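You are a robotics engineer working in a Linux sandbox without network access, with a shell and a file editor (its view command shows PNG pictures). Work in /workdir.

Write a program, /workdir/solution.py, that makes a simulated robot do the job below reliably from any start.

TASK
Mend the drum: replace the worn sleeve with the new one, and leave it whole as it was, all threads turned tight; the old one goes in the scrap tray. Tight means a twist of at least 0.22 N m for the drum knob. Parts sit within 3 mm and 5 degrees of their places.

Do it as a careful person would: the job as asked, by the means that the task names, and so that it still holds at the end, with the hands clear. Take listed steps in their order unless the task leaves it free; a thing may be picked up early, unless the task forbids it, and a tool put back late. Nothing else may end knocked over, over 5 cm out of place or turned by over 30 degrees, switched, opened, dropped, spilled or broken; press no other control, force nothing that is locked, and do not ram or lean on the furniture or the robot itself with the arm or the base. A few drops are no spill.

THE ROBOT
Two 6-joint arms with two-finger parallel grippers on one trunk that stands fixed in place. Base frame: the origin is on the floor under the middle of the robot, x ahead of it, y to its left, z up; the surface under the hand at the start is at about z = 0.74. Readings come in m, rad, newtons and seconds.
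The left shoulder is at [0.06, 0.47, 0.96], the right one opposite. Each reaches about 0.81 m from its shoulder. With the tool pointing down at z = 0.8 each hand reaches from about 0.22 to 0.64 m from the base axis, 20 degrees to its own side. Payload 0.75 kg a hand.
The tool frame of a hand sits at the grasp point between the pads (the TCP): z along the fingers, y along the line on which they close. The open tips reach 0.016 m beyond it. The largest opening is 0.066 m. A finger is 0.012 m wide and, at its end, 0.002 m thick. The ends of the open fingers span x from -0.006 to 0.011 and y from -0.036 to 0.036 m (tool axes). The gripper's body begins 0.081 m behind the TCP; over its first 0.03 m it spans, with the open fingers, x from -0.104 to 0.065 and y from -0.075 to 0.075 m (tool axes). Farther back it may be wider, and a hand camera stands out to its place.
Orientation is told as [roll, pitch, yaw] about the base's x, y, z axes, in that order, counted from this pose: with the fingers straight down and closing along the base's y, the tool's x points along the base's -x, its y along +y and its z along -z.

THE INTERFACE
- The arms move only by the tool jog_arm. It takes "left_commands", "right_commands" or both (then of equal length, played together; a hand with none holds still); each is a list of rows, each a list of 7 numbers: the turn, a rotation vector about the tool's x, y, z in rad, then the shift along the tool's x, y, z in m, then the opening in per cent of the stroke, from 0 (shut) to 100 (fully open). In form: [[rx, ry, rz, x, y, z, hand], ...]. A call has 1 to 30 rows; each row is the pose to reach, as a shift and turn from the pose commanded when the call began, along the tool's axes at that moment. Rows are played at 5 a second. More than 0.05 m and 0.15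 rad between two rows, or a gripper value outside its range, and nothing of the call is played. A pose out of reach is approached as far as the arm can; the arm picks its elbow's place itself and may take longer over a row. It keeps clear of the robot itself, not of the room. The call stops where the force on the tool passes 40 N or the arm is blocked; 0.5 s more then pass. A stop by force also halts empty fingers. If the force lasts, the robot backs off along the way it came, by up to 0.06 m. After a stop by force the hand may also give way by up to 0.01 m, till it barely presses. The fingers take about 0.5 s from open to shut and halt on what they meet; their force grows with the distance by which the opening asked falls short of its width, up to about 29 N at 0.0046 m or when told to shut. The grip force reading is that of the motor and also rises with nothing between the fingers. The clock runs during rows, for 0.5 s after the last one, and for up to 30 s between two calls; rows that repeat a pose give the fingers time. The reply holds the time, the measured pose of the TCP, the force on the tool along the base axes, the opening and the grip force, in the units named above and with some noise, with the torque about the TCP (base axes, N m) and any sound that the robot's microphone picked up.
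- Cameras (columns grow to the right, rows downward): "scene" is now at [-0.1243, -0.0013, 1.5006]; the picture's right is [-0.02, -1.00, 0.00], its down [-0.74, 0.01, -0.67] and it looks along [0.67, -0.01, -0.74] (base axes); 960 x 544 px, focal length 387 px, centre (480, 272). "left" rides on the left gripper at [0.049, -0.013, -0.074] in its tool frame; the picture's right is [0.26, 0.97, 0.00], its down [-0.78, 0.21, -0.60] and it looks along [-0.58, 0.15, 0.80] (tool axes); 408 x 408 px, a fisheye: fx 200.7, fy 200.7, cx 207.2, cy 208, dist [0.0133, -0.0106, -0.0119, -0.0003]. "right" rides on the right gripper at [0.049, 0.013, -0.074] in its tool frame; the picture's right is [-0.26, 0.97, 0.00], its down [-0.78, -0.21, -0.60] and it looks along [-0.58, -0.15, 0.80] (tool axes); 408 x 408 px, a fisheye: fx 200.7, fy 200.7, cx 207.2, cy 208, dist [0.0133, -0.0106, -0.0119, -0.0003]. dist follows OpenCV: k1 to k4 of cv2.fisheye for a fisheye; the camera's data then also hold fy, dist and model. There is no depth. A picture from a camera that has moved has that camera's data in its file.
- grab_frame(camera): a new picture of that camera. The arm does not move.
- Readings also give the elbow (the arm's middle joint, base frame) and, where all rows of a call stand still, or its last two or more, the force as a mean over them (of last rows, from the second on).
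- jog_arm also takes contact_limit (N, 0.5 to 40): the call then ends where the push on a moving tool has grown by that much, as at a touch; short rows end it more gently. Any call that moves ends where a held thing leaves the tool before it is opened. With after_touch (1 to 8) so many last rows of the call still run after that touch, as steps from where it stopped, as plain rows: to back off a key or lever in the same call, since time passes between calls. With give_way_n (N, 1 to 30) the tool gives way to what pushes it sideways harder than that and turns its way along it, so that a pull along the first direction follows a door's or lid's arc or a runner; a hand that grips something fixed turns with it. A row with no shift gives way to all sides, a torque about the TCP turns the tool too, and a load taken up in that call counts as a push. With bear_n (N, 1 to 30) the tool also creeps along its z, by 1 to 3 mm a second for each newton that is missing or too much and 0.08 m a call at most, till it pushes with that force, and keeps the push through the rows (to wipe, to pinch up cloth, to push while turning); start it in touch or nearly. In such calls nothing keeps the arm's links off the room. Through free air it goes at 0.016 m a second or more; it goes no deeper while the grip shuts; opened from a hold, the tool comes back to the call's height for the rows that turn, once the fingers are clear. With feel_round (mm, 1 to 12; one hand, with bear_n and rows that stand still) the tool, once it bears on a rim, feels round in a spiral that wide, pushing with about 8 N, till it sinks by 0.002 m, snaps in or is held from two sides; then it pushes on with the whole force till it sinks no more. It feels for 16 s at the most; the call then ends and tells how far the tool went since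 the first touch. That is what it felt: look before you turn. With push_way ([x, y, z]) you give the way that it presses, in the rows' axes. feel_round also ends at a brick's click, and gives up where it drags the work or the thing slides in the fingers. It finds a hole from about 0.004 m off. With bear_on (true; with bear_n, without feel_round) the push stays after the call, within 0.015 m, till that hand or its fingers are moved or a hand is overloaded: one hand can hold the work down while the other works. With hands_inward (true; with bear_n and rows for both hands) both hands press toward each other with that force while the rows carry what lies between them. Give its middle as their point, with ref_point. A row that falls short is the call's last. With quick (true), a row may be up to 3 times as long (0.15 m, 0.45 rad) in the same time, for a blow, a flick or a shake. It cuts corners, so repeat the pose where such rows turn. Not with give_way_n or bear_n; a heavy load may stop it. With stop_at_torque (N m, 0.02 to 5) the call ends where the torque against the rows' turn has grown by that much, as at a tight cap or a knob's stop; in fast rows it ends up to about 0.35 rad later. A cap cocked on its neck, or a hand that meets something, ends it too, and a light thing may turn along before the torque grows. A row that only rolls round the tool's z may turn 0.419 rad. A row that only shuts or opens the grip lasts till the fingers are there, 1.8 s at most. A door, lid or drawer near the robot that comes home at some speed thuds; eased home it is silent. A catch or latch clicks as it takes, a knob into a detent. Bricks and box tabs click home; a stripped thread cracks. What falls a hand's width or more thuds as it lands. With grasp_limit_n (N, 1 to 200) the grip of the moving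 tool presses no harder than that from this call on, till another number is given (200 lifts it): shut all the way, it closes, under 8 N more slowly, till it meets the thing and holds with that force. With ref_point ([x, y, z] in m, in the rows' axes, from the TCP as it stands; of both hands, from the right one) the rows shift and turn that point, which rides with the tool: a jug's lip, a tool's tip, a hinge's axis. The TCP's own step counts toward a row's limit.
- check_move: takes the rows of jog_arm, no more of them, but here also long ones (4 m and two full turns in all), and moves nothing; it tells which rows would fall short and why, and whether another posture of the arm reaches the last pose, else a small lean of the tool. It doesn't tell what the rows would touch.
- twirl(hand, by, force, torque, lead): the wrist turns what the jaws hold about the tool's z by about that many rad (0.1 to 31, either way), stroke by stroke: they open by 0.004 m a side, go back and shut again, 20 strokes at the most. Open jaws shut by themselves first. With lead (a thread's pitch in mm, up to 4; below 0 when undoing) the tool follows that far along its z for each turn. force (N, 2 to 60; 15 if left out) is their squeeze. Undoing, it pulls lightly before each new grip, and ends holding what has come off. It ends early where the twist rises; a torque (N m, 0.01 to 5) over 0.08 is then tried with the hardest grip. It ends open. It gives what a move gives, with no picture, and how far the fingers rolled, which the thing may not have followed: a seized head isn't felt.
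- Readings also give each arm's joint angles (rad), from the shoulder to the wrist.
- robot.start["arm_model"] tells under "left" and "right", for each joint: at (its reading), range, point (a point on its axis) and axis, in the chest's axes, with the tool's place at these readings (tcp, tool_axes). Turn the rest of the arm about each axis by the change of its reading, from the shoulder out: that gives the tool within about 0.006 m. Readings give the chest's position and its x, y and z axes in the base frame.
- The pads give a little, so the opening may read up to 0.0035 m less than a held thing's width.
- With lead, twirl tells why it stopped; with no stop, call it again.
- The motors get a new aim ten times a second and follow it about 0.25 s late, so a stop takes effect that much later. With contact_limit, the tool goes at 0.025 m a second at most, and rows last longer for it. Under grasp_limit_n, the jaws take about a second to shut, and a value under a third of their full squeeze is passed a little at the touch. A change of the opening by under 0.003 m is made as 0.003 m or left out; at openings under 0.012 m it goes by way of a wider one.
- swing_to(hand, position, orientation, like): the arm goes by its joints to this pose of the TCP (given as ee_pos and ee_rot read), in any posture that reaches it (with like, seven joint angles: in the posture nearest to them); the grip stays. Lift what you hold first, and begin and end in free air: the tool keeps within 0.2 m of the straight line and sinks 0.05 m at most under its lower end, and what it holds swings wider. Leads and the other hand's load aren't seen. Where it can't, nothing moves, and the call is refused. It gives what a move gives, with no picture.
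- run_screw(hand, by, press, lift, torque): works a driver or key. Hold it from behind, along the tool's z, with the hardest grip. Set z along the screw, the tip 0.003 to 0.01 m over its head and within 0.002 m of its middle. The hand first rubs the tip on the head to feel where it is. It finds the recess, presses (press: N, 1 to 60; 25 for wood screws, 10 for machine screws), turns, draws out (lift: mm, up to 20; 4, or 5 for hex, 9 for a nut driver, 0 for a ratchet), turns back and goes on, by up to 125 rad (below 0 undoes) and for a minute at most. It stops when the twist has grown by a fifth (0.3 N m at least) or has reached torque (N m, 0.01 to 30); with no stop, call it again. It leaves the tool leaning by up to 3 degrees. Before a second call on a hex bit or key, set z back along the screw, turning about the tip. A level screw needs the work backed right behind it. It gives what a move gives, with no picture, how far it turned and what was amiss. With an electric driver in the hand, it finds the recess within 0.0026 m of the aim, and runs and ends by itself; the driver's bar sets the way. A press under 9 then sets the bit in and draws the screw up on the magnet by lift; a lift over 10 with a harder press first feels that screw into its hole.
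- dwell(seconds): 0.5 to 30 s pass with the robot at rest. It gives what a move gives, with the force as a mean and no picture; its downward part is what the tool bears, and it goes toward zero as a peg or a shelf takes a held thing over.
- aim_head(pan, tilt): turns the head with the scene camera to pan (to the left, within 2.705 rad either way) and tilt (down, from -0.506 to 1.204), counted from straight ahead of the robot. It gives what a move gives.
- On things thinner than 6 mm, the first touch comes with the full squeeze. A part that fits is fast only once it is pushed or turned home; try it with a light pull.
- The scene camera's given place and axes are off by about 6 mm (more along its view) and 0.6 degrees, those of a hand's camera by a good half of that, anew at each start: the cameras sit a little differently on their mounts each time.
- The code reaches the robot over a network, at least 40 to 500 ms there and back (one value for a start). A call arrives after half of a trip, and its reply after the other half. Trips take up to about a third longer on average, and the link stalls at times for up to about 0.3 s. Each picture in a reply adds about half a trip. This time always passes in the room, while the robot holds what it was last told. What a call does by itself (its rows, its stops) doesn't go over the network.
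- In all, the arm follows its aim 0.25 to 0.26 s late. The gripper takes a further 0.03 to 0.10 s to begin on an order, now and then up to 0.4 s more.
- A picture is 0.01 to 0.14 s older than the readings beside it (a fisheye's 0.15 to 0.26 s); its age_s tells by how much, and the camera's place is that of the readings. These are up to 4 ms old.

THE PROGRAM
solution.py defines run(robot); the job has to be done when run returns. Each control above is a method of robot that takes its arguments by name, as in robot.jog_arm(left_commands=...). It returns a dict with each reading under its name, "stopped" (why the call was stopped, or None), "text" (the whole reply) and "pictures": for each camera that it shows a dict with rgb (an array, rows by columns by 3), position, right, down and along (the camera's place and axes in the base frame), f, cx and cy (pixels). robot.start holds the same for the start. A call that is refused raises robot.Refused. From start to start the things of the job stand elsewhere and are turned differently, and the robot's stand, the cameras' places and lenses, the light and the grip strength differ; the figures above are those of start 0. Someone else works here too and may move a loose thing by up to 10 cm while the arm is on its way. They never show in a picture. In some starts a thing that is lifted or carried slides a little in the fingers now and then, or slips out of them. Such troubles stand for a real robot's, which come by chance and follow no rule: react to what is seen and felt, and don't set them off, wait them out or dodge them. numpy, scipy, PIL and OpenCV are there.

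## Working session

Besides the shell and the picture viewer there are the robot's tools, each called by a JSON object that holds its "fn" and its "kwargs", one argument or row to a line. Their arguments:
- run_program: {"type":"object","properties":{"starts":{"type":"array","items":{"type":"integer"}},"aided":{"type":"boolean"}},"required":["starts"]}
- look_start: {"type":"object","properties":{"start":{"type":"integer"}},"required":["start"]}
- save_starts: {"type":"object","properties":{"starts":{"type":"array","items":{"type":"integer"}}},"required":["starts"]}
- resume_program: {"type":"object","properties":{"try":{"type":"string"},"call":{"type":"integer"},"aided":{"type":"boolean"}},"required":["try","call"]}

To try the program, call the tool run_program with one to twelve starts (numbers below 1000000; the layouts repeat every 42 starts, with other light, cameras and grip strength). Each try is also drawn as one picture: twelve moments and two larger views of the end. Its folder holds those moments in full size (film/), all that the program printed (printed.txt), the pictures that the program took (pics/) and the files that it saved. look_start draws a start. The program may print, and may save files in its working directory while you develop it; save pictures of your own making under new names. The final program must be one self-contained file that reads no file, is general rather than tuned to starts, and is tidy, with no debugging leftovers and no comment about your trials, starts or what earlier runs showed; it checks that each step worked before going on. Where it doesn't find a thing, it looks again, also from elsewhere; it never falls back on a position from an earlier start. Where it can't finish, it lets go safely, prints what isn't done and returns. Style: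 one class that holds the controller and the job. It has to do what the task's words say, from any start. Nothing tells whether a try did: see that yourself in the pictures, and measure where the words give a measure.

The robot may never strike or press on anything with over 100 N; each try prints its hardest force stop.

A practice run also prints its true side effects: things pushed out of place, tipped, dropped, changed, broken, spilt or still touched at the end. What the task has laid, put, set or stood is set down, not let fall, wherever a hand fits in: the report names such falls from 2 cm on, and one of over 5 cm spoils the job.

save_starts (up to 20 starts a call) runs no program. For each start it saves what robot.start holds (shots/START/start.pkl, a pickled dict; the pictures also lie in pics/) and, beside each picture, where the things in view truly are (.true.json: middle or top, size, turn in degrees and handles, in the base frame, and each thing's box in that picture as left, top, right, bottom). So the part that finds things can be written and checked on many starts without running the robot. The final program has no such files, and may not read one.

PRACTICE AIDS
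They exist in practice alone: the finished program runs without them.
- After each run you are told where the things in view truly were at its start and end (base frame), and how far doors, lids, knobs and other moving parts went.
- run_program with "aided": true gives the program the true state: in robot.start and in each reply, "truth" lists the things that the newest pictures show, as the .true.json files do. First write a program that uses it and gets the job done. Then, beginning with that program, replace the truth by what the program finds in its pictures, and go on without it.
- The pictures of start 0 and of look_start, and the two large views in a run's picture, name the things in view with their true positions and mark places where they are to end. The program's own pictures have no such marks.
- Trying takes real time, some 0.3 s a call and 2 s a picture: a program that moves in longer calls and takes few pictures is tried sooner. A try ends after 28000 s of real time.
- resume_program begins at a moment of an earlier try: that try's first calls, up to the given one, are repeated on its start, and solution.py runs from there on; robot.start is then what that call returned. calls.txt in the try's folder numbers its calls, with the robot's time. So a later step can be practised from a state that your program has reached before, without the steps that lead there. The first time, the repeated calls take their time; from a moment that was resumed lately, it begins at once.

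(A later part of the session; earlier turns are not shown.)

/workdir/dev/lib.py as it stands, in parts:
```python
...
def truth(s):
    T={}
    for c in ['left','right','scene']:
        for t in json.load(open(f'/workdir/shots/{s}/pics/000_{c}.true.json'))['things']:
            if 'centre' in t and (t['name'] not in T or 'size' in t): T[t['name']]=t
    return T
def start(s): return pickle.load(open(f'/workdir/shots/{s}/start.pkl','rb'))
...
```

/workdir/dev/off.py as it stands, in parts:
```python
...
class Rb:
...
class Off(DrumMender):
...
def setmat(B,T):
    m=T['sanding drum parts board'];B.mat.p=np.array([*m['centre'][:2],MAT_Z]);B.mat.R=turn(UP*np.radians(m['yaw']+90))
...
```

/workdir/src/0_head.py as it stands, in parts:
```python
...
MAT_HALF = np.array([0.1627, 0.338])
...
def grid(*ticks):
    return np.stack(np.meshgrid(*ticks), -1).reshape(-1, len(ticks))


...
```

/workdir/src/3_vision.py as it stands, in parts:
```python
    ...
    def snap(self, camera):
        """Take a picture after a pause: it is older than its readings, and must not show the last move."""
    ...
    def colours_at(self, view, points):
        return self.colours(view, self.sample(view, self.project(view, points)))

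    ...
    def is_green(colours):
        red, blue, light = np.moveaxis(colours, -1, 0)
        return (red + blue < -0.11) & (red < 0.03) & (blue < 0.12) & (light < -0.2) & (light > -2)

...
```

```bash
cd /workdir; cat src/5_job.py; cat src/9_dev.py
```

```text
    # ------------------------------------------------------------------ taking and leaving parts

    def close_in(self, arm, thing, lean):
        """Bring the open hand just over the thing, following it if it is moved; returns the tool's axes."""
        if arm.opening < 100:
            self.release(arm)
        height, tilt = 0.08, thing.tilt
        for _ in range(8):
            R = self.approach(arm, thing, thing.p, lean, True)
            if R is None or thing.tilt != tilt:
                raise LookupError(f"the {thing.name} has to be taken another way")
            p, before = self.grasp_point(thing, thing.p, R), (thing.p, thing.R)
            if apart(thing.p, self.post.p) < 0.03:
                p[2] = max(p[2], SPINDLE_Z + 0.005)
            self.travel(arm, p + UP * height, R)
            self.locate(self.look(arm), thing)
            shift, spin = size(thing.p - before[0]), abs(wrap(turn_of(thing.R @ before[1].T)[2], np.pi / 3))
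            if shift < 0.004 and spin < 0.1 and height < 0.05 and thing.tilt == tilt:
                return R
            height = 0.036 if shift < 0.03 else 0.08
        raise LookupError(f"the {thing.name} does not keep still")

    def hold(self, arm, thing):
        """Check that the shut fingers have the thing, and note which way in it is to point up when it is put down."""
        if thing.tilt and arm.width > 0.018:
            thing.width = arm.width
        if abs(arm.width - thing.width) > 0.004:
            raise LookupError(f"the fingers missed the {thing.name}")
        p, R = self.pose(arm)
        thing.held = R.T @ (thing.p - p) * [1, 0, 1], R.T @ thing.R
        thing.top = thing.R.T @ turn(-np.sign(lean_of(R[2])) * thing.righting * R[:, 1]) @ UP if thing.tilt else UP
        arm.load, thing.place = thing, "hand"

    def pick(self, arm, thing, lean):
        R = self.close_in(arm, thing, lean)
        p = self.grasp_point(thing, thing.p, R)
        self.move(arm, p * FLAT + UP * min(self.pose(arm)[0][2], SPINDLE_Z + 0.025), R)
        self.move(arm, p + UP * 0.006, R)
        if not thing.tilt:
            self.locate(self.look(arm), thing)
            if size(self.grasp_point(thing, thing.p, R) - p) > 0.008 or thing.tilt:
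                raise LookupError(f"the {thing.name} has been moved")
        self.settle(arm, self.grasp_point(thing, thing.p, R), R, 0.0015)
        self.grip(arm, 0, grasp_limit_n=thing.squeeze)
        self.say(arm, "gripped " + thing.name)  #DEV
        self.hold(arm, thing)
        self.lift(arm)

    def lift(self, arm):
        thing, (p, R) = arm.load, self.pose(arm)
        rise = CLEAR_Z + thing.half - self.load_place(arm)[2] if apart(p, self.post.p) < 0.04 else 0.02
        if not self.move(arm, p + UP * max(rise, 0.005), R, step=0.007, free=False):
            raise LookupError(f"the {thing.name} does not come up")
        self.gauge(arm, self.look(arm))

    @staticmethod
    def carrying_lean(arm):
        return lean_of(arm.load.held[1] @ arm.load.top)

    @staticmethod
    def carrying_pose(arm, p, R):
        """The tool's pose near R with the held part at p, the right way up."""
        offset, axes = arm.load.held
        R = turn(np.cross(R @ axes @ arm.load.top, UP)) @ R
        return p - R @ offset, R

    def hover(self, arm, p, height):
        """Carry the held part to a height over where it is to go; returns the tool's axes and a picture from there."""
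        R = self.approach(arm, arm.load, p, self.carrying_lean(arm))
        if R is None:
            raise LookupError(f"the place for the {arm.load.name} is out of reach")
        self.travel(arm, *self.carrying_pose(arm, p + UP * height, R))
        view = self.look(arm)
        self.gauge(arm, view)
        return R, view

    def set_down(self, arm, spot):
        """Stand the held part at a spot on the mat, or without one in the tray."""
        thing, in_tray = arm.load, spot is None
        for _ in range(4):
            p = self.target(thing, "tray") if in_tray else spot
            R, view = self.hover(arm, p, 0.09 if in_tray else 0.02)
            if not in_tray:
                break
            self.locate(view, self.tray)
            if size(self.target(thing, "tray") - p) < 0.008:
                p = self.target(thing, "tray")
                self.move(arm, *self.carrying_pose(arm, p + UP * 0.035, R))
                break
        else:
            raise LookupError("the tray does not keep still")
        self.move(arm, *self.carrying_pose(arm, p - UP * 0.003, R), step=0.006, free=False)
        self.say(arm, "down")  #DEV
        if self.load_place(arm)[2] > p[2] + 0.007:
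            raise LookupError(f"something is in the way of the {thing.name}")
        self.release(arm, STROKE if thing.tilt else thing.width + 0.012)
        thing.p, thing.place = p, "astray" if thing.tilt else "tray" if in_tray else "mat"
        vars(thing).update(thing.lies[0], R=np.eye(3))
        tcp, R = self.pose(arm)
        self.move(arm, tcp + UP * 0.045, R)
        self.locate(self.look(arm), thing)

    def put_aside(self, arm, near):
        """Stand the held part on the nearest free spot that the arm reaches with its present hold."""
        spot = self.free_spot(arm.load, near, [(arm, self.carrying_lean(arm))])
        if spot is None:
            raise RuntimeError(f"there is no room for the {arm.load.name}")
        self.set_down(arm, spot)

    def put_on(self, arm):
        """Slip the held part over the core or the spindle, and down till it rests. The knob is kept in the hand."""
        thing = arm.load
        for _ in range(4):
            p = self.on_post(thing.seat)
            R, view = self.hover(arm, p, CLEAR_Z + thing.half - p[2])
            self.locate(view, self.post)
            if apart(self.post.p, p) < 0.004:
                break
        height = thing.entry
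        for _ in range(4):
            self.move(arm, *self.carrying_pose(arm, self.on_post(height + 0.004), R))
            view = self.look(arm)
            self.gauge(arm, view)
            self.locate(view, self.post)
            self.settle(arm, *self.carrying_pose(arm, self.on_post(height + 0.003), R), 0.0008)
            self.say(arm, "over")  #DEV
            height = self.work_down(arm, R)
            if height < thing.rest + 0.002:
                break
        else:
            raise LookupError(f"the {thing.name} does not go on")
        thing.p, thing.place = self.on_post(thing.rest), "post"
        if thing is not self.knob:
            self.release(arm)
            self.move(arm, self.pose(arm)[0] * FLAT + UP * (SPINDLE_Z + 0.025), R)
            thing.place = "lost"
            self.find(thing)

    def work_down(self, arm, R):
        """Lower the held part; where it catches, slide it to and fro across the post's axis. Returns its height."""
        thing, p, sweep = arm.load, self.load_place(arm), 0.0
        for _ in range(14):
            height = self.height(p)
            drop = 0.003 if sweep else 0.08 if thing.rest + 0.02 < height < thing.entry - 0.004 else 0.01
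            goal = self.on_post(max(height - drop, thing.rest - 0.004))
            across = turn(UP * 0.3) @ unit((goal - p) * FLAT)
            pose = self.carrying_pose(arm, goal + sweep * across, R)
            self.move(arm, *pose, step=0.002 if sweep else 0.005, free=False)
            self.say(arm, f"work {sweep:.4f}")  #DEV
            last, p = p, self.load_place(arm)
            if self.height(p) < thing.rest + 0.002:
                break
            if p[2] < (last[2] - 0.0015 if sweep else goal[2] + 0.0025):
                sweep = 0.0
            elif not sweep or apart(p, last) < 0.0007:
                sweep = np.clip(sweep + 0.0006, 0.002, 0.0045)
        return self.height(p)

    def load_place(self, arm):
        p, R = self.pose(arm)
        return p + R @ arm.load.held[0]

    def bring(self, thing, goal):
        """Take a part to the "post", the "mat" or the "tray", by way of the mat if one trip won't do."""
        for _ in range(7):
            if thing.place == goal and (goal != "post" or self.height(thing.p) < thing.rest + 0.002):
                return
            self.glance()
            arm, lean, spot = self.plan(thing, goal)
            self.note("PLAN", thing.name, goal, arm.name, lean, spot)  #DEV
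            self.pick(arm, thing, lean)
            if spot is None and goal == "post":
                self.put_on(arm)
            else:
                self.set_down(arm, spot)
        raise RuntimeError(f"the {thing.name} does not get to its place")

    # ------------------------------------------------------------------ the knob

    def knob_range(self, arm):
        """The least lean with which the arm can turn the knob, and how far it then rolls to either side.

        A lean blurs the reading of the twist, so near the seat it is kept small at the cost of short strokes.
        """
        p = self.on_post(self.knob.rest)
        for lean in np.arange(0, LEANS[-1], 0.05):
            limit = 2.6 if not lean else 0.6 if self.knob_gap() < 0.002 else 1.1
            R = self.attitude(arm, p, limit, lean)
            if self.overreach(arm, self.grasp_point(self.knob, p, R), R) < (0.0 if lean else 0.008):
                return lean, limit
        raise RuntimeError("the knob is out of reach")

    def knob_lean(self):
        return max(self.knob_range(self.fitter)[0], self.plan(self.knob, "mat")[1])

    def knob_gap(self):
        return self.height(self.knob.p) - self.knob.seat

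    def swing(self, arm, angle, lean, step=0.4, press=0.0, **options):
        """Turn the hand about the knob's axis, anticlockwise from above; False if it was stopped."""
        count = int(abs(angle) / (min(step, 0.1) if lean else step)) + 1
        angles = np.arange(1, count + 1) * angle / count
        if not lean:
            aims = arm.aim - np.outer(angles, np.eye(6)[5]) * np.sign(arm.axes[5] @ arm.tool[:, 2])
            return self.play(arm, [[0, 0, -a, 0, 0, 0] for a in angles], aims, **options)
        p = self.knob.p
        attitudes = [self.attitude(arm, p, roll, lean) for roll in self.roll_of(arm, p, self.pose(arm)[1]) + angles]
        poses = [(self.grasp_point(self.knob, p - UP * press, R), R) for R in attitudes]
        return self.follow(arm, poses, free=arm.opening > 0, **options)

    def seize_knob(self, arm, way):
        """Take the knob by its flats at the start of a stroke; returns the lean and the stroke's angle."""
        knob = self.knob
        lean, limit = self.knob_range(arm)
        self.release(arm, 0.06)
        p0, R0 = self.pose(arm)
        roll = self.roll_of(arm, knob.p, R0)
        R = self.attitude(arm, knob.p, roll, lean)
        if size(p0 - self.grasp_point(knob, knob.p, R)) > 0.01 or size(turn_of(R0.T @ R)) > 0.1:
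            self.move(arm, self.grasp_point(knob, knob.p, R), R)
        self.swing(arm, -way * ((limit + way * roll) // knob.period) * knob.period, lean)
        before = knob.p
        self.locate(self.look(arm), knob)
        if apart(knob.p, before) > 0.008:
            raise LookupError("the post has been moved")
        roll = self.roll_of(arm, knob.p, self.pose(arm)[1])
        roll += wrap(self.roll_of(arm, knob.p, knob.R) - roll, knob.period)
        R = self.attitude(arm, knob.p, roll, lean)
        self.settle(arm, self.grasp_point(knob, knob.p, R), R, 0.0013)
        self.grip(arm, 0, grasp_limit_n=200)
        if abs(arm.width - knob.width) > 0.004:
            raise LookupError("the fingers missed the knob")
        return lean, way * limit - roll

    def crack(self, arm):
        """Break the knob loose, bearing down so that the post isn't turned along; returns the angle turned."""
        for press in (0.009, 0.015, 0.021):
            self.nudge(arm, -press)
            self.swing(arm, 0.15, 0.0, 0.05)
            self.say(arm, "crack")  #DEV
            if arm.twist > -TIGHT:
                return 0.15
            self.swing(arm, -0.15, 0.0, 0.05)
        raise LookupError("the knob does not come loose")

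    def pull_knob(self, arm):
        """Pull lightly, and look whether the knob comes up without the post. If not, the pull is taken back."""
        rise = self.nudge(arm, 0.005)
        self.say(arm, f"pull {self.knob_gap() * 1e3:.2f} {rise * 1e3:.1f}")  #DEV
        if rise > 0.0025:
            self.knob.p = self.knob.p + UP * rise
            self.locate(self.look(arm), self.knob)
            if self.height(self.knob.p) > self.knob.rest + 0.0022:
                return True
        self.nudge(arm, -0.001 - rise)
        return False

    def unscrew(self):
        """Turn the knob till a light pull lifts it off, and stand it on the mat."""
        arm, knob = self.fitter, self.knob
        if knob.place != "post":
            return
        self.close_in(arm, knob, self.knob_lean())
        for _ in range(40):
            lean, angle = self.seize_knob(arm, 1)
            if self.knob_gap() < 0.0015:
                angle -= self.crack(arm)
            else:
                self.nudge(arm, -0.002)
            self.swing(arm, angle, lean, press=0.003)
            if self.height(knob.p) + PITCH * angle / (2 * np.pi) > knob.rest and self.pull_knob(arm):
                spot = self.plan(knob, "mat")[2]
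                self.hold(arm, knob)
                self.lift(arm)
                self.put_aside(arm, spot)
                return
        raise RuntimeError("the knob does not come off")

    def run_down(self, arm, angle, lean):
        """One clockwise stroke, in short pieces near the seat lest the post be turned along. False if it binds."""
        late = self.knob_gap() + PITCH * angle / (2 * np.pi) < 0.0015
        press, pieces = (0.009, int(-angle / 0.25) + 1) if late else (0.004, 1)
        self.nudge(arm, -press)
        return all(self.swing(arm, angle / pieces, lean, 0.13 if late else 0.4, press, stop_at_torque=0.25)
                   and arm.twist < 0.35 for _ in range(pieces))

    def wind_up(self, arm):
        """Bear down and roll the wrist on in small steps; True if the knob holds against the twist."""
        self.nudge(arm, -0.01)
        twists = [0.0]
        while len(twists) < 10 and min(twists[-2:]) < TIGHT:
            self.swing(arm, -0.015, 0.0)
            twists.append(arm.twist)
        self.say(arm, f"wind {np.round(twists, 2)}")  #DEV
        return min(twists[-2:]) >= TIGHT

    def screw(self):
        """Put the knob on and turn it tight. If it doesn't follow the thread, it is taken off again."""
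        arm, knob = self.fitter, self.knob
        self.bring(knob, "post")
        if not arm.load:
            self.close_in(arm, knob, self.knob_lean())
        due = self.knob_gap()
        while self.knob_gap() < due + 2.5 * PITCH:
            lean, angle = self.seize_knob(arm, -1)
            if self.height(knob.p) > knob.rest + 0.0022:
                self.hold(arm, knob)
                raise LookupError("the knob sits askew on the spindle")
            due += PITCH * angle / (2 * np.pi)
            free = self.run_down(arm, angle, lean)
            self.say(arm, f"screw {self.knob_gap() * 1e3:.1f} due {due * 1e3:.1f}")  #DEV
            if not free and self.knob_gap() < 0.0035 and self.wind_up(arm):
                self.release(arm)
                self.nudge(arm, 0.03)
                self.locate(self.look(arm), knob)
                self.note("FINAL", self.knob_gap())  #DEV
                if self.knob_gap() < 0.0025:
                    return
        self.release(arm)
        self.unscrew()
        raise LookupError("the knob does not run down its thread")

    # ------------------------------------------------------------------ the job

    def get_ready(self):
        """Find the mat and what stands on it, and let each arm learn its errors from a view of the whole mat."""
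        known = [self.calibrate_mount(arm) for arm in self.arms]
        self.make_way()
        if not all(mount or self.calibrate_mount(arm) for arm, mount in zip(self.arms, known)):
            raise LookupError("a hand's camera does not see its fingers")
        if not any(self.find_mat(pan, tilt) for pan, tilt in ((0.15, 0.9), (-0.15, 0.8), (0.45, 0.8))):
            raise LookupError("the mat is nowhere to be seen")
        view = self.survey()
        for thing in (self.post, self.tray, self.new):
            fit = self.detect(view, thing, self.mat.p, 0.4)
            if fit:
                self.record(thing, fit)
                self.seen(view, thing, fit)  #DEV
            else:
                thing.place = "lost"
        self.fitter = min(self.arms, key=lambda arm: size(arm.points[1] - self.post.p))
        for arm in sorted(self.arms, key=lambda arm: arm is self.fitter):
            way = (self.mat.p - arm.points[1]) * FLAT
            p = arm.points[1] + unit(way) * min(size(way), 0.5) + UP * 0.07
            self.travel(arm, p, self.attitude(arm, p))
            self.look(arm)

    def check_tray(self):
        """Look whether the worn sleeve is still in the tray, and put it back if it isn't."""
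        view = self.look_at(self.tray.p)
        self.locate(view, self.tray)
        self.locate(view, self.worn)
        self.bring(self.worn, "tray")

    def free_hands(self):
        for arm in self.arms:
            if arm.load:
                self.lift(arm)
                self.put_aside(arm, arm.load.p)
            elif arm.opening < 100:
                self.release(arm)

    def attempt(self, step, *args):
        """Do a step, beginning with free hands and every thing's place known; after a mishap, begin it again."""
        for _ in range(10):
            try:
                self.free_hands()
                for thing in self.things:
                    if thing.place == "lost":
                        self.find(thing)
                self.fitter = self.nearer_arm(self.post.p)
                return step(*args)
            except LookupError as error:
                mishap = error
                self.trouble()  #DEV
        raise RuntimeError(mishap)

    def mend(self):
        steps = [("find the things", self.get_ready),
                 ("undo the knob", self.unscrew),
                 ("put the knob aside", self.bring, self.knob, "mat"),
                 ("take the flange off", self.bring, self.flange, "mat"),
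                 ("take the blue sleeve off", self.bring, self.blue, "mat"),
                 ("put the worn sleeve in the tray", self.bring, self.worn, "tray"),
                 ("fit the new sleeve", self.bring, self.new, "post"),
                 ("put the blue sleeve back", self.bring, self.blue, "post"),
                 ("put the flange back", self.bring, self.flange, "post"),
                 ("screw the knob tight", self.screw),
                 ("check the tray", self.check_tray)]
        failures = (LookupError, RuntimeError, ValueError, self.robot.Refused)
        try:
            while steps:
                self.attempt(*steps[0][1:])
                steps.pop(0)
            print("The drum is mended, and the worn sleeve is in the scrap tray.")
        except failures as error:
            print(f"Stopped, as {error}. Not done: {'; '.join(step[0] for step in steps)}.")
            self.trouble()  #DEV
        for withdraw in (self.free_hands, self.make_way):
            try:
                withdraw()
            except failures as error:
                print(f"The hands may not be free and clear, as {error}.")


import pickle, traceback
np.set_printoptions(suppress=True, linewidth=200, precision=3)
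NAMES={'post':'drum setting post','scrap tray':'scrap tray','knob':'drum knob','flange':'thick alloy flange','blue sleeve':'blue fine sleeve','worn sleeve':'worn sleeve','new sleeve':'new sleeve'}
class Spy:
    def __init__(s,robot): s.r=robot; s.start=robot.start; s.Refused=robot.Refused; s.T={}; s.n=0; s.t=0; s.pics=0; s.eat(robot.start)
    def eat(s,r):
        for t in r.get('truth',[]):
            if 'centre' in t: s.T[t['name']]=t
        s.t=r.get('time',s.t); s.last=r
    def __getattr__(s,k):
        def f(**a):
            s.n+=1; r=getattr(s.r,k)(**a); s.eat(r); return r
        return f
class Dev(DrumMender):
    def __init__(s,robot): s.out=open('notes.txt','w'); s.log=[]; super().__init__(Spy(robot))
    def note(s,*a): print(f'{s.robot.n} t{s.robot.t:.0f}',*a,file=s.out,flush=True)
    def snap(s,camera):
        if len(s.log)>2: s.log[-3][1].rgb=None
        v=super().snap(camera); v.k=len(s.log); s.log.append((s.robot.last['pictures'][camera],v,dict(s.robot.T))); v.state=next(((a.name,a.q,a.read,a.width) for a in s.arms if a.name==camera),None); return v
    def tr(s,c):
        m=s.robot.T.get('sanding drum parts board')
        return s.mat.p+s.mat.R@turn(-UP*np.radians(m['yaw']+90))@(np.array(c)-np.r_[m['centre'][:2],MAT_Z]) if m else np.array(c)
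    def seen(s,v,th,fit):
        t=s.robot.T.get(NAMES[th.name]); o=[]
        if t: o=['true',t['centre'],t.get('yaw'),t.get('tilt')]
        if th.place=='hand': o+=['held',(th.held[0]*1e3).round(1),np.degrees(th.held[1][:2,2]).round(1)]
        s.note(f'  pic{v.k} m{v.fit.quality:.2f}',th.name,(fit.p*1e3).round(1),f'q{fit.quality:.2f}',*o)
    def heard(s,arm,r):
        extra=[l for l in r['text'].split('\n') if l and not l.startswith(('left','right','chest','head','time','stops so'))]
        if extra: s.note('HEARD',extra,r[arm.name+'_wrist_force'])
    def say(s,arm,tag):
        p,R=s.pose(arm); o=[]
        if arm.load: o=['load-post',((p+R@arm.load.held[0]-s.post.p*FLAT)*1e3).round(1)]
        s.note(tag,(p*1e3).round(1),np.degrees(R[:2,2]).round(1),f'roll {s.roll_of(arm,p,R):.3f} w',arm.width,'Fz',arm.push,'Tz',round(arm.twist,2),*o)
    def trouble(s):
        import sys; e=sys.exc_info(); w=[f.name for f in traceback.extract_tb(e[2])]; s.note('TROUBLE',repr(e[1]),w); print('TROUBLE',s.robot.n,repr(e[1])); s.where(*NAMES)
    def where(s,*names):
        if not s.robot.T: return
        s.robot.grab_frame(camera='scene'); T=s.robot.T
        s.note('TRUTH',*[f"{n} {T[NAMES[n]]['centre']} {T[NAMES[n]].get('yaw')} {T[NAMES[n]].get('tilt')};" for n in names if NAMES[n] in T])
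def run(robot):
    s=Dev(robot)
    try: s.mend()
    except Exception: s.note(traceback.format_exc()); print(traceback.format_exc()[-300:])
    pickle.dump(dict(mat=(s.mat.p,s.mat.R),log=[dict(pic=p,p=v.p,R=v.R,T=T,mat_colour=v.mat_colour,arm=v.state) for p,v,T in s.log]),open('log.pkl','wb'))
```

```bash
cd /workdir; cat src/1_kin.py src/2_motion.py; cat /tmp/t1.py; ls shots
```

```text
    # ------------------------------------------------------------------ the arms' model

    def make_arm(self, name):
        model = self.robot.start["arm_model"][name]
        chest = np.array(self.robot.start["chest position"])
        points, tcp = np.array(model["point"])[JOINTS] + chest, np.array(model["tcp"]) + chest
        spread = np.r_[[0.012] * 3, 0.005, 0.005, 0.02, [0.02] * 3, [0.05] * 3, 0.03, 0.03, 0.005, 0.005]
        bones = size(points[2] - points[1]), size(points[4] - points[2])
        return Bag(name=name, at=np.array(model["at"])[JOINTS], limits=np.array(model["range"])[JOINTS],
                   points=points, axes=unit(np.array(model["axis"])[JOINTS]), tcp=tcp,
                   tool=turn(turn_of(np.array(model["tool_axes"]).T)), hand=size(tcp - points[4]),
                   bones=bones, bias=np.zeros(len(spread)), doubt=np.diag(spread ** 2), play=np.zeros(6),
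                   opening=100.0, load=None, parked=False)

    @staticmethod
    def forward(arm, q):
        """The tool's place and axes, the Jacobian and the joints' places."""
        R, t, axes, points = np.eye(3), np.zeros(3), [], []
        for Q, axis, point in zip(turn(arm.axes * (q - arm.at)[:, None]), arm.axes, arm.points):
            axes.append(R @ axis)
            points.append(R @ point + t)
            R, t = R @ Q, t + R @ (point - Q @ point)
        p = R @ arm.tcp + t
        return p, R @ arm.tool, np.c_[np.cross(axes, p - np.array(points)), axes].T, points

    def inverse(self, arm, p, R, q):
        for _ in range(40):
            p0, R0, J, _ = self.forward(arm, q)
            miss = np.r_[p - p0, turn_of(R @ R0.T)]
            if np.abs(miss).max() < 2e-5:
                break
            step = np.linalg.solve(J.T @ J + 1e-5 * np.eye(6), J.T @ miss)
            q = np.clip(q + step * min(1.0, 0.3 / np.abs(step).max()), *arm.limits.T)
        return q

    def levers(self, arm, q):
        """How far the hand's weight hangs out from the shoulder and from the elbow."""
        p, _, _, points = self.forward(arm, q)
        return size(((p + points[4]) / 2 - points[1:3]) * FLAT)

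    @staticmethod
    def stand_basis(p):
        basis = np.eye(6)
        basis[:3, 3:] = np.cross(np.eye(3), p - [0.4, 0.1, MAT_Z]).T
        return basis

    def error_basis(self, arm, q):
        """How offsets of the stand, the joints and the hand, and the arm's sag move the tool from where it is read."""
        p, R, J, _ = self.forward(arm, q)
        return np.c_[self.stand_basis(p), J, J[:, 1:3] * self.levers(arm, q), np.r_[np.zeros((3, 2)), R[:, :2]]]

    def slack(self, arm, q):
        """Middle and half width of the band in which friction lets each joint rest off its aim."""
        lever = self.levers(arm, q)[0]
        return (np.array([0, 0.051 * lever, 0.006, 0, 0.001, 0]),
                np.array([0.004, 0.045 * lever, 0.007, 0.003, 0.004, 0.003]))

    def pose(self, arm):
        """Where the tool truly is."""
        error = self.error_basis(arm, arm.q) @ arm.bias + arm.play
        return arm.read[0] + error[:3], turn(error[3:]) @ arm.read[1]

    def joints_for(self, arm, p, R, q):
        for _ in range(2):
            error = self.error_basis(arm, q) @ arm.bias + arm.play
            read = p - error[:3], turn(-error[3:]) @ R
            stretch = read[0] - arm.hand * read[1][:, 2] - arm.points[1]
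            q = self.inverse(arm, read[0] - unit(stretch) * max(size(stretch) - sum(arm.bones) + 0.002, 0), read[1], q)
        return q

    def overreach(self, arm, p, R):
        """By how much a pose lies beyond easy reach. In a nearly straight arm, friction reads as a large force."""
        shoulder = arm.points[1] + self.stand_basis(arm.points[1])[:3] @ arm.bias[:6]
        return size(p - arm.hand * R[:, 2] - shoulder) - sum(arm.bones) + 0.033

    @staticmethod
    def wrist_bend(arm, p, R):
        """The angle by which the tool hangs down from the forearm. A nearly straight wrist can't be steered."""
        way, (upper, fore) = p - arm.hand * R[:, 2] - arm.points[1], arm.bones
        dip = np.arccos(np.clip((way @ way + fore ** 2 - upper ** 2) / (2 * size(way) * fore), -1, 1))
        axis = unit(np.cross(UP, way))
        forearm = turn(dip * axis) @ unit(way)
        return np.arccos(forearm @ R[:, 2]) * np.sign(np.cross(forearm, R[:, 2]) @ axis)

    def take(self, reply):
        for arm in self.arms:
            arm.read = (np.array(reply[arm.name + "_ee_pos"]),
                        Rotation.from_euler("xyz", reply[arm.name + "_ee_rot"]).as_matrix() @ DOWN)
            q = np.array(reply[arm.name + "_joint angles"])[JOINTS]
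            arm.q = np.clip(self.inverse(arm, *arm.read, q), q - 0.003, q + 0.003)
            arm.width = reply[arm.name + "_width"]
            arm.push = reply[arm.name + "_wrist_force"][2]  #DEV
            arm.twist = -arm.read[1][:, 2] @ reply[arm.name + "_torque"]

    # ------------------------------------------------------------------ motion

    def play(self, arm, rows, aims, **options):
        """Play rows, which stand for these joint aims; False if they were stopped."""
        rows = [[*map(float, row), arm.opening] for row in rows]
        try:
            reply = self.robot.jog_arm(**{arm.name + "_commands": rows}, **options)
        except self.robot.Refused as refusal:
            raise LookupError(f"a move was refused: {refusal}") from None
        self.take(reply)
        if not reply["stopped"]:
            arm.aim = aims[-1]
        elif "measured" in reply["stopped"]:
            arm.aim = arm.q
        else:
            way = np.vstack([np.linspace(a, b, 100) for a, b in zip([arm.aim, *aims], aims)])
            arm.aim = way[size(way + self.slack(arm, arm.q)[0] - arm.q).argmin()]
        if np.abs(arm.aim - arm.q).max() > 0.15:
            self.note("RESYNC", arm.aim - arm.q)  #DEV
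            arm.aim = arm.q - self.slack(arm, arm.q)[0]
        self.heard(arm, reply)  #DEV
        if arm.load and ("left the tool" in (reply["stopped"] or "") or arm.width < arm.load.width - 0.012):
            thing, arm.load = arm.load, None
            thing.p, thing.place = self.pose(arm)[0], "lost"
            raise LookupError(f"the {thing.name} slipped out of the fingers")
        return not reply["stopped"]

    def send(self, arm, aims, **options):
        p0, R0 = self.forward(arm, arm.aim)[:2]
        poses = [self.forward(arm, aim)[:2] for aim in aims]
        return self.play(arm, [np.r_[turn_of(R0.T @ R), R0.T @ (p - p0)] for p, R in poses], aims, **options)

    def follow(self, arm, poses, free=True, **options):
        """Go through true poses. Each joint is aimed ahead by its sag and its friction."""
        q = arm.q
        lead = arm.aim + self.slack(arm, q)[0] - q
        aims, run = [arm.aim], np.zeros(6)
        for p, R in poses:
            last, q = q, self.joints_for(arm, p, R, q)
            sag, band = self.slack(arm, q)
            run = np.where(run * (q - last) >= 0, run, 0) + q - last
            wanted = np.where(np.abs(run) > 0.001, np.sign(run) * band, np.clip(lead, -band, band))
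            lead = lead + np.clip(wanted - lead, -0.03, 0.03)
            if np.abs(wanted - lead).max() > 1e-6:
                aims.append(last + lead - sag)
                lead = lead + np.clip(wanted - lead, -0.03, 0.03)
            (p0, R0), (p1, R1) = (self.forward(arm, aim)[:2] for aim in (aims[-1], q + lead - sag))
            count = int(max(size(p1 - p0) / 0.048, size(turn_of(R1 @ R0.T)) / 0.145)) + 1
            aims += list(np.linspace(aims[-1], q + lead - sag, count + 1)[1:])
        for first in range(1, len(aims), 24):
            if not self.send(arm, aims[first:first + 24], **options):
                return False
        if free:
            arm.aim = np.where(np.abs(run) > 0.001, (arm.aim + arm.q + lead - sag) / 2, arm.aim)
        return True

    @staticmethod
    def line(start, end, step):
        shift, spin = end[0] - start[0], turn_of(end[1] @ start[1].T)
        count = int(max(size(shift) / step, size(spin) / 0.09)) + 1
        return [(start[0] + shift * k, turn(spin * k) @ start[1]) for k in np.arange(1, count + 1) / count]

    def move(self, arm, p, R, step=0.01, **options):
        return self.follow(arm, self.line(self.pose(arm), (p, R), step), **options)

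    def nudge(self, arm, rise):
        """Pull up or press down from where the tool is; returns how far it rose."""
        p, R = self.pose(arm)
        self.move(arm, p + UP * rise, R, step=0.004, free=False)
        return self.pose(arm)[0][2] - p[2]

    def settle(self, arm, p, R, within=0.001):
        for _ in range(5):
            miss = self.pose(arm)[0] - p
            if size(miss[:2]) < within and abs(miss[2]) < 0.0015 and size(turn_of(R @ self.pose(arm)[1].T)) < 0.02:
                break
            self.move(arm, p, R)
        if size(self.pose(arm)[0] - p) > 0.006:
            raise LookupError("the hand did not get to its place")

    def travel(self, arm, p, R):
        """Go to a pose, or as near as the arm reaches, passing over everything on the mat."""
        self.make_way(arm)
        arm.parked = False
        self.fly(arm, p, R)

    def fly(self, arm, p, R):
        def in_reach(p, R):
            while self.overreach(arm, p, R) > 0:
                p = p - 0.002 * unit((p - arm.points[1]) * FLAT)
            return p, R

        for _ in range(3):
            p0, R0 = self.pose(arm)
            stops = [(p, R)]
            if apart(in_reach(p, R)[0], p0) > 0.025 or size(turn_of(R @ R0.T)) > 0.4:
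                a, b = (np.maximum(end, [-1, -1, TRAVEL_Z]) for end in (p0, p))
                roll = (self.roll_of(arm, p0, R0) + self.roll_of(arm, p, R)) / 2
                halfway = self.attitude(arm, (a + b) / 2, roll, (lean_of(R0[2]) + lean_of(R[2])) / 2)
                stops = [(a, R0), ((a + b) / 2, halfway), (b, R), (p, R)]
            poses = [(p0, R0)]
            for stop in stops:
                poses += self.line(poses[-1], in_reach(*stop), 0.025)
            if self.follow(arm, poses[1:]) and size(self.pose(arm)[0] - poses[-1][0]) < 0.03:
                return
            self.note("REFLY", self.pose(arm)[0] - poses[-1][0])  #DEV
        raise RuntimeError(f"the {arm.name} arm is blocked")

    def make_way(self, but=None):
        """Park the arms at the sides."""
        for arm in self.arms:
            if arm is not but and not arm.parked:
                p = arm.points[1] + [0.27, 0, 0.12]
                self.fly(arm, p, self.attitude(arm, p))
                arm.parked = True

    def grip(self, arm, width, **options):
        arm.opening = float(np.clip(100 * width / STROKE, 0, 100))
        self.play(arm, [np.zeros(6)], [arm.aim], **options)

    def release(self, arm, width=STROKE):
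        arm.load = None
        self.grip(arm, width)

    @staticmethod
    def attitude(arm, p, roll=0.0, lean=0.0):
        """The tool pointing down at p, rolled from the way out from the shoulder and leaning away from its camera."""
        x, y, _ = p - arm.points[1]
        return turn(UP * (np.arctan2(y, x) + roll)) @ turn([0, -lean, 0]) @ DOWN

    def roll_of(self, arm, p, R):
        x, y, _ = R[:, 1] @ self.attitude(arm, p)
        return np.arctan2(x, y)

exec(open('/workdir/dev/off.py').read())
for s in range(40):
    d=start(s);T=truth(s);B=Off(Rb(d))
    ok=B.find_mat(0,0); m=T.get('sanding drum parts board')
    if not ok or not m: print(s,ok,'no truth'); continue
    out=[s,((B.mat.p-m['centre'])[:2]*1e3).round(),round(np.degrees(turn_of(B.mat.R)[2])-m['yaw']-90,1)]
    setmat(B,T); v=B.survey(); out+=['q%.2f'%v.fit.quality]; bad=0
    for th in (B.post,B.tray,B.new):
        t=time.time(); f=B.detect(v,th,B.mat.p+UP*th.half,.35)
        if not f: out+=[th.name,None]; bad=1; continue
        B.record(th,f)
        e=size((f.p-T[NAMES[th.name]]['centre'])[:2]*1e3); bad|=e>5 or f.quality<.5 or f.score<.35
        out+=[th.name[:4],int(e),f and '%.2f/%.2f'%(f.quality,f.score)]
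    for A in B.arms:
        ok=B.calibrate_mount(A); v=B.look(A); out+=['|%.2f %.2f %d'%(B.noted[2],v.fit.quality,abs(v.fit.x[:3]).max()*1e3)]; bad|=B.noted[2]<.85 or abs(v.fit.x[:3]).max()>.013
    if bad: print(*out)
print(time.time()-t,A.hand,{truth(s)['worn sleeve']['centre'][2] for s in range(40)})
0
1
10
11
12
13
14
15
16
17
18
19
2
20
21
22
23
24
25
26
27
28
29
3
30
31
32
33
34
35
36
37
38
39
4
5
6
7
8
9
```

{"fn": "save_starts", "kwargs": {
  "starts": [62]
}}

```text
shots/62: start.pkl, pics/000_scene.true.json, pics/000_right.true.json, pics/000_left.true.json
```

```bash
cd /workdir; ls runs/026_start62 runs/026_start62/pics | head -40; head -30 runs/026_start62/notes.txt | cut -c1-220; head -30 runs/026_start62/calls.txt | cut -c1-160; cat shots/62/pics/000_scene.true.json | head -50
```

```text
runs/026_start62:
calls.txt
film.png
notes.txt
printed.txt
solution.py
2 t1 mount [-0.905  1.04  -0.912 -0.115  1.642 -3.703] 0.9571428571428572
4 t3 mount [-1.445 -0.279  0.627  0.958 -2.025 -3.321] 0.9857142857142858
15 t22 TROUBLE LookupError('the mat is nowhere to be seen') ['attempt', 'get_ready']
16 t22 TRUTH post [0.438, 0.014, 0.816] -58.0 0; scrap tray [0.488, -0.146, 0.764] -90.0 0; knob [0.438, 0.014, 0.88] -58.0 0; flange [0.438, 0.014, 0.864] -58.0 0; blue sleeve [0.438, 0.014, 0.839] -58.0 0; worn sleeve 
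18 t24 mount [-1.389  1.267 -0.431 -0.276  0.952 -1.602] 0.9428571428571428
20 t26 mount [-1.238 -0.519  0.358  1.241 -3.237 -3.855] 1.0
29 t37 TROUBLE LookupError('the mat is nowhere to be seen') ['attempt', 'get_ready']
30 t37 TRUTH post [0.438, 0.014, 0.816] -58.0 0; scrap tray [0.488, -0.146, 0.764] -90.0 0; knob [0.438, 0.014, 0.88] -58.0 0; flange [0.438, 0.014, 0.864] -58.0 0; blue sleeve [0.438, 0.014, 0.839] -58.0 0; worn sleeve 
32 t40 mount [-1.417  1.277 -0.434  0.179  1.269 -1.843] 0.9285714285714286
34 t41 mount [-1.214 -0.544  0.386  1.293 -3.278 -4.23 ] 1.0
42 t50   pic14 m0.50 post [461.6  18.5 758. ] q0.69 true [0.438, 0.014, 0.816] -58.0 0
42 t50   pic14 m0.50 scrap tray [ 509.8 -139.6  762.4] q0.88 true [0.488, -0.146, 0.764] -90.0 0
42 t50   pic14 m0.50 new sleeve [519.8 392.3 757.4] q0.63 true [0.489, 0.386, 0.769] 28.0 0
52 t74   pic17 m0.58 post [456.2 -47.6 759.2] q0.78 true [0.438, 0.014, 0.816] -58.0 0
52 t74   pic17 m0.58 knob [453.1 -48.  879.8] q0.70 true [0.438, 0.014, 0.88] -58.0 0
52 t74 TROUBLE LookupError('the knob has to be taken another way') ['attempt', 'unscrew', 'close_in']
53 t74 TRUTH post [0.438, 0.014, 0.816] -58.0 0; scrap tray [0.488, -0.146, 0.764] -90.0 0; knob [0.438, 0.014, 0.88] -58.0 0; flange [0.438, 0.014, 0.864] -58.0 0; blue sleeve [0.438, 0.014, 0.839] -58.0 0; worn sleeve 
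57 t87   pic18 m0.65 post [458.4 -44.5 759.6] q0.76 true [0.438, 0.014, 0.816] -58.0 0
57 t87   pic18 m0.65 knob [457.9 -44.7 881.5] q0.88 true [0.438, 0.014, 0.88] -58.0 0
60 t91   pic19 m0.46 post [458.8 -44.3 760.1] q0.76 true [0.438, 0.014, 0.816] -58.0 0
60 t91   pic19 m0.46 knob [458.9 -44.2 881.1] q0.87 true [0.438, 0.014, 0.88] -58.0 0
65 t96   pic20 m0.29 post [459.1 -44.1 760.5] q0.78 true [0.438, 0.014, 0.816] -58.0 0
65 t96   pic20 m0.29 knob [459.1 -44.  881.4] q0.85 true [0.438, 0.014, 0.88] -58.0 0
72 t106 crack [458.  -46.5 891.4] [ 9.5 18. ] roll 0.377 w 0.0352 Fz 14.8 Tz -0.17
77 t114   pic21 m0.00 post [459.8 -44.8 761.2] q0.76 true [0.438, 0.014, 0.816] -58.0 0
77 t114   pic21 m0.00 knob [460.3 -44.3 881.8] q0.71 true [0.438, 0.014, 0.88] -40.0 0
85 t125 crack [457.2 -44.9 891.1] [18.9  6.4] roll -0.365 w 0.0352 Fz 10.1 Tz -0.21
90 t135   pic22 m0.00 post [460.5 -44.5 761.1] q0.76 true [0.438, 0.014, 0.816] -58.0 0
90 t135   pic22 m0.00 knob [461.  -44.2 881.9] q0.77 true [0.438, 0.014, 0.88] 20.0 0
94 t141 crack [458.5 -44.3 893.9] [21.4  7.8] roll -0.357 w 0.0352 Fz 10.4 Tz -0.27
1 1.2 s dwell
2 1.6 s grab_frame
3 3.1 s dwell
4 3.5 s grab_frame
5 7.8 s jog_arm
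6 11.8 s jog_arm
7 13.3 s aim_head
8 14.6 s dwell
9 15.0 s grab_frame
10 16.8 s aim_head
11 18.1 s dwell
12 18.5 s grab_frame
13 20.5 s aim_head
14 21.8 s dwell
15 22.2 s grab_frame
16 22.8 s grab_frame
17 24.3 s dwell
18 24.7 s grab_frame
19 26.2 s dwell
20 26.6 s grab_frame
21 28.4 s aim_head
22 29.7 s dwell
23 30.1 s grab_frame
24 31.9 s aim_head
25 33.2 s dwell
26 33.6 s grab_frame
27 35.6 s aim_head
28 37.0 s dwell
29 37.3 s grab_frame
30 37.9 s grab_frame
{"time_s": 0.0, "things": [{"name": "drum setting post", "centre": [0.438, 0.014, 0.816], "size": [0.124, 0.124, 0.132], "yaw": -58.0, "tilt": 0, "foot_top_z": [0.75, 0.882], "box": [466, 245, 516, 285]}, {"name": "wide steel flange", "centre": [0.438, 0.014, 0.779], "size": [0.06, 0.06, 0.006], "yaw": -58.0, "tilt": 0, "foot_top_z": [0.776, 0.782], "box": [479, 252, 503, 268]}, {"name": "new sleeve", "centre": [0.489, 0.386, 0.769], "size": [0.051, 0.051, 0.038], "yaw": 28.0, "tilt": 0, "foot_top_z": [0.75, 0.788], "box": [335, 225, 359, 249]}, {"name": "blue fine sleeve", "centre": [0.438, 0.014, 0.839], "size": [0.051, 0.051, 0.038], "yaw": -58.0, "tilt": 0, "foot_top_z": [0.82, 0.858], "box": [481, 240, 503, 255]}, {"name": "thick alloy flange", "centre": [0.438, 0.014, 0.864], "size": [0.054, 0.054, 0.01], "yaw": -58.0, "tilt": 0, "foot_top_z": [0.859, 0.869], "box": [480, 226, 504, 244]}, {"name": "drum knob", "centre": [0.438, 0.014, 0.88], "size": [0.042, 0.036, 0.023], "yaw": -58.0, "tilt": 0, "foot_top_z": [0.869, 0.892], "box": [484, 219, 501, 237]}, {"name": "worn sleeve", "centre": [0.438, 0.014, 0.801], "size": [0.051, 0.051, 0.038], "yaw": -58.0, "tilt": 0, "foot_top_z": [0.782, 0.82], "box": [480, 248, 502, 265]}, {"name": "scrap tray", "top": [0.488, -0.146, 0.754], "size": [0.112, 0.092], "yaw":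 -90.0}, {"name": "scrap tray", "centre": [0.488, -0.146, 0.764], "size": [0.12, 0.1, 0.028], "yaw": -90.0, "tilt": 0, "foot_top_z": [0.75, 0.778], "box": [530, 230, 582, 269]}, {"name": "sanding drum parts board", "centre": [0.426, 0.103, 0.745], "size": [0.68, 0.33, 0.01], "yaw": -90.0, "tilt": 0, "foot_top_z": [0.74, 0.75], "box": [298, 214, 601, 335]}]}ls: cannot access 'runs/026_start62/pics': No such file or directory
```

View /workdir/shots/62/pics/000_scene.png

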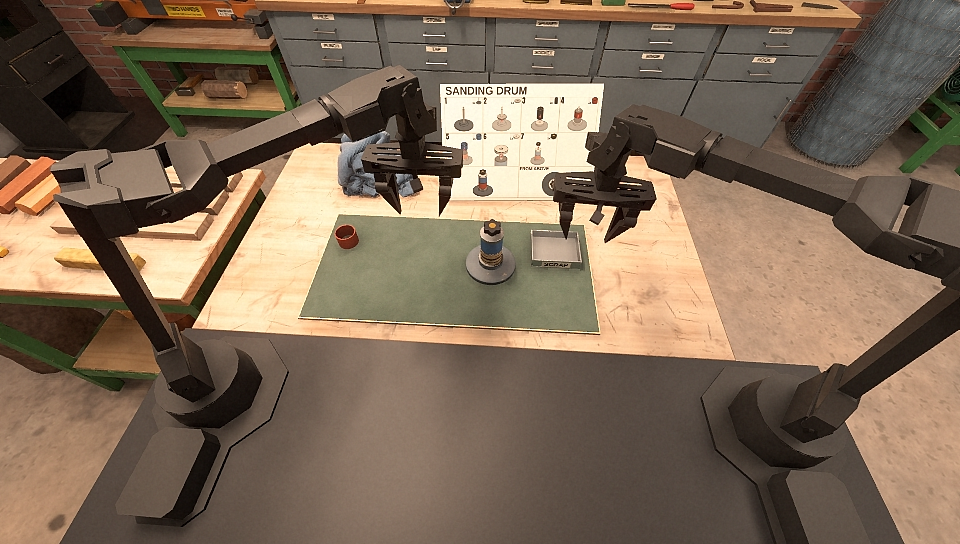

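```bash
cd /workdir; cat > /tmp/g1.py <<'E'
exec(open('/workdir/dev/off.py').read())
import os
ims=[]
for s in sorted(map(int,os.listdir('/workdir/shots'))):
    d=start(s);T=truth(s);B=Off(Rb(d))
    if 'sanding drum parts board' not in T: print(s,'no'); continue
    setmat(B,T); out=[s]
    for cam in ('scene','left','right'):
        v=B.snap(cam)
        spots = grid(np.linspace(-0.85, 0.85, 14), np.linspace(-0.85, 0.85, 28)) * MAT_HALF @ B.mat.R[:, :2].T+B.mat.p
        c=B.colours_at(v,spots)
        tb=B.colours_at(v,B.mat.p+(B.mat.edges.points+0.03*B.mat.edges.wall)@B.mat.R.T)
        out+=[np.median(c,0),'%.2f'%B.is_green(c).mean()]
        if cam=='scene': out+=['table',np.median(tb,0)]
    print(*out)
E
python /tmp/g1.py
```

```text
0 [-0.08 -0.14 -0.54] 0.80 table [0. 0. 3.] [-0.02 -0.19 -0.63] 0.69 [-0.07 -0.1  -0.46] 0.56
1 [-0.03 -0.19 -0.5 ] 0.78 table [ 0.1  -0.1  -0.22] [-0.02 -0.2  -0.43] 0.69 [-0.02 -0.2  -0.43] 0.60
2 [-0.03 -0.2  -0.69] 0.80 table [ 0.11 -0.17 -0.22] [-0.02 -0.25 -0.63] 0.77 [-0.03 -0.19 -0.54] 0.68
3 [-0.08 -0.16 -0.72] 0.80 table [ 0.1  -0.17 -0.26] [-0.04 -0.17 -0.57] 0.65 [-0.05 -0.17 -0.7 ] 0.70
4 [-0.13 -0.15 -0.76] 0.83 table [ 0.11 -0.17 -0.26] [-0.12 -0.15 -0.63] 0.80 [-0.11 -0.14 -0.8 ] 0.73
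5 [-0.08 -0.1  -0.76] 0.78 table [ 0.08 -0.03 -0.23] [-0.01 -0.18 -0.69] 0.82 [-0.1  -0.12 -0.72] 0.67
6 [-0.05 -0.17 -0.49] 0.82 table [0. 0. 3.] [-0.09 -0.16 -0.58] 0.75 [-0.14 -0.12 -0.55] 0.62
7 no
8 [-0.15 -0.08 -0.69] 0.83 table [ 0.02 -0.08 -0.23] [-0.12 -0.08 -0.47] 0.78 [-0.1  -0.1  -0.59] 0.69
9 [-0.05 -0.19 -0.59] 0.82 table [ 0.08 -0.11 -0.15] [-0.05 -0.19 -0.53] 0.78 [-0.08 -0.15 -0.49] 0.62
10 [-0.04 -0.16 -0.63] 0.82 table [ 0.18 -0.19 -0.21] [-0.02 -0.18 -0.72] 0.76 [-0.03 -0.16 -0.6 ] 0.71
11 [-0.08 -0.15 -0.73] 0.81 table [ 0.07 -0.04 -0.3 ] [-0.1  -0.13 -0.83] 0.69 [-0.05 -0.16 -0.77] 0.65
12 [-0.05 -0.15 -0.29] 0.79 table [0. 0. 3.] [-0.04 -0.15 -0.37] 0.80 [-0.02 -0.13 -0.41] 0.58
13 no
14 [-0.21 -0.1  -0.5 ] 0.84 table [0. 0. 3.] [-0.07 -0.17 -0.65] 0.73 [-0.05 -0.17 -0.63] 0.65
15 [-0.04 -0.15 -0.56] 0.79 table [ 0.1  -0.05 -0.13] [-0.03 -0.14 -0.54] 0.67 [ 0.01 -0.14 -0.61] 0.59
16 [-0.01 -0.19 -0.48] 0.80 table [0. 0. 3.] [-0.07 -0.15 -0.47] 0.77 [-0.04 -0.16 -0.47] 0.65
17 [-0.04 -0.21 -0.51] 0.78 table [ 0.11 -0.22 -0.12] [-0.05 -0.17 -0.57] 0.66 [-0.03 -0.14 -0.47] 0.48
18 [-0.1  -0.14 -0.67] 0.81 table [ 0.08 -0.15 -0.22] [-0.08 -0.15 -0.76] 0.75 [-0.11 -0.12 -0.6 ] 0.68
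19 [-0.09 -0.16 -0.85] 0.67 table [ 0.05 -0.12 -0.33] [-0.06 -0.19 -0.69] 0.80 [-0.08 -0.16 -0.53] 0.70
20 [-0.08 -0.21 -0.71] 0.83 table [ 0.17 -0.26 -0.28] [-0.07 -0.19 -0.71] 0.78 [-0.08 -0.19 -0.7 ] 0.61
21 [-0.05 -0.16 -0.65] 0.79 table [ 0.16 -0.18 -0.21] [-0.07 -0.16 -0.52] 0.73 [-0.09 -0.13 -0.67] 0.64
22 [-0.08 -0.16 -0.7 ] 0.82 table [ 0.14 -0.19 -0.24] [-0.09 -0.14 -0.67] 0.71 [-0.06 -0.11 -0.6 ] 0.58
23 [-0.05 -0.18 -0.73] 0.81 table [ 0.09 -0.15 -0.34] [-0.11 -0.11 -0.42] 0.74 [-0.07 -0.14 -0.39] 0.73
24 [-0.11 -0.13 -0.48] 0.81 table [0. 0. 3.] [-0.12 -0.11 -0.64] 0.64 [-0.1  -0.13 -0.6 ] 0.59
25 [-0.06 -0.17 -0.76] 0.72 table [ 0.08 -0.15 -0.29] [-0.09 -0.16 -0.53] 0.80 [-0.03 -0.17 -0.75] 0.58
26 [-0.1  -0.12 -0.61] 0.69 table [0. 0. 3.] [-0.07 -0.14 -0.65] 0.80 [-0.06 -0.17 -0.7 ] 0.60
27 [-0.08 -0.16 -0.6 ] 0.80 table [ 0.14 -0.17 -0.14] [-0.1  -0.16 -0.66] 0.68 [-0.11 -0.15 -0.66] 0.58
28 [-0.08 -0.16 -0.64] 0.79 table [ 0.14 -0.18 -0.21] [-0.1  -0.15 -0.44] 0.72 [-0.08 -0.14 -0.44] 0.67
29 [-0.09 -0.15 -0.52] 0.80 table [0. 0. 3.] [-0.11 -0.14 -0.64] 0.72 [-0.1  -0.14 -0.45] 0.60
30 [-0.06 -0.14 -0.63] 0.82 table [ 0.14 -0.16 -0.17] [-0.08 -0.12 -0.61] 0.72 [-0.08 -0.11 -0.57] 0.64
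31 [-0.08 -0.15 -0.49] 0.82 table [ 0.06 -0.09 -0.11] [-0.06 -0.15 -0.38] 0.67 [-0.05 -0.15 -0.48] 0.62
32 [-0.06 -0.17 -0.48] 0.83 table [0. 0. 3.] [-0.25 -0.08 -0.5 ] 0.92 [-0.06 -0.14 -0.41] 0.64
33 [-0.14 -0.11 -0.64] 0.82 table [ 0.11 -0.14 -0.21] [-0.09 -0.13 -0.59] 0.76 [-0.06 -0.14 -0.79] 0.54
34 [-0.09 -0.14 -0.59] 0.80 table [ 0.05 -0.02 -0.14] [-0.03 -0.15 -0.54] 0.70 [-0.09 -0.16 -0.62] 0.75
35 [-0.11 -0.13 -0.68] 0.68 table [ 0.02 -0.02 -0.15] [-0.06 -0.13 -0.64] 0.78 [-0.05 -0.12 -0.96] 0.49
36 [-0.07 -0.14 -0.69] 0.81 table [ 0.17 -0.18 -0.25] [-0.1  -0.11 -0.64] 0.69 [-0.09 -0.1  -0.75] 0.61
37 [-0.07 -0.16 -0.51] 0.81 table [0. 0. 3.] [-0.07 -0.14 -0.52] 0.75 [-0.05 -0.15 -0.55] 0.69
38 [-0.06 -0.17 -0.76] 0.75 table [ 0.08 -0.08 -0.29] [-0.08 -0.17 -0.73] 0.82 [-0.08 -0.16 -0.74] 0.73
39 [-0.11 -0.1  -0.54] 0.80 table [0. 0. 3.] [-0.13 -0.08 -0.64] 0.75 [-0.17 -0.03 -0.52] 0.65
62 [ 0.02 -0.23 -0.61] 0.67 table [ 0.13 -0.23 -0.14] [-0.07 -0.17 -0.65] 0.77 [-0.02 -0.18 -0.6 ] 0.55
```

{"fn": "save_starts", "kwargs": {
  "starts": [420,421,422,423,424,425,426,427,428,429,430,431,432,433,434,435,436,437,438,439]
}}

```text
shots/420: start.pkl, pics/000_scene.true.json, pics/000_right.true.json, pics/000_left.true.json
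shots/421: start.pkl, pics/000_scene.true.json, pics/000_right.true.json, pics/000_left.true.json
shots/422: start.pkl, pics/000_scene.true.json, pics/000_right.true.json, pics/000_left.true.json
shots/423: start.pkl, pics/000_scene.true.json, pics/000_right.true.json, pics/000_left.true.json
shots/424: start.pkl, pics/000_scene.true.json, pics/000_right.true.json, pics/000_left.true.json
shots/425: start.pkl, pics/000_scene.true.json, pics/000_right.true.json, pics/000_left.true.json
shots/426: start.pkl, pics/000_scene.true.json, pics/000_right.true.json, pics/000_left.true.json
shots/427: start.pkl, pics/000_scene.true.json, pics/000_right.true.json, pics/000_left.true.json
shots/428: start.pkl, pics/000_scene.true.json, pics/000_right.true.json, pics/000_left.true.json
shots/429: start.pkl, pics/000_scene.true.json, pics/000_right.true.json, pics/000_left.true.json
shots/430: start.pkl, pics/000_scene.true.json, pics/000_right.true.json, pics/000_left.true.json
shots/431: start.pkl, pics/000_scene.true.json, pics/000_right.true.json, pics/000_left.true.json
shots/432: start.pkl, pics/000_scene.true.json, pics/000_right.true.json, pics/000_left.true.json
shots/433: start.pkl, pics/000_scene.true.json, pics/000_right.true.json, pics/000_left.true.json
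shots/434: start.pkl, pics/000_scene.true.json, pics/000_right.true.json, pics/000_left.true.json
shots/435: start.pkl, pics/000_scene.true.json, pics/000_right.true.json, pics/000_left.true.json
shots/436: start.pkl, pics/000_scene.true.json, pics/000_right.true.json, pics/000_left.true.json
shots/437: start.pkl, pics/000_scene.true.json, pics/000_right.true.json, pics/000_left.true.json
shots/438: start.pkl, pics/000_scene.true.json, pics/000_right.true.json, pics/000_left.true.json
shots/439: start.pkl, pics/000_scene.true.json, pics/000_right.true.json, pics/000_left.true.json
```

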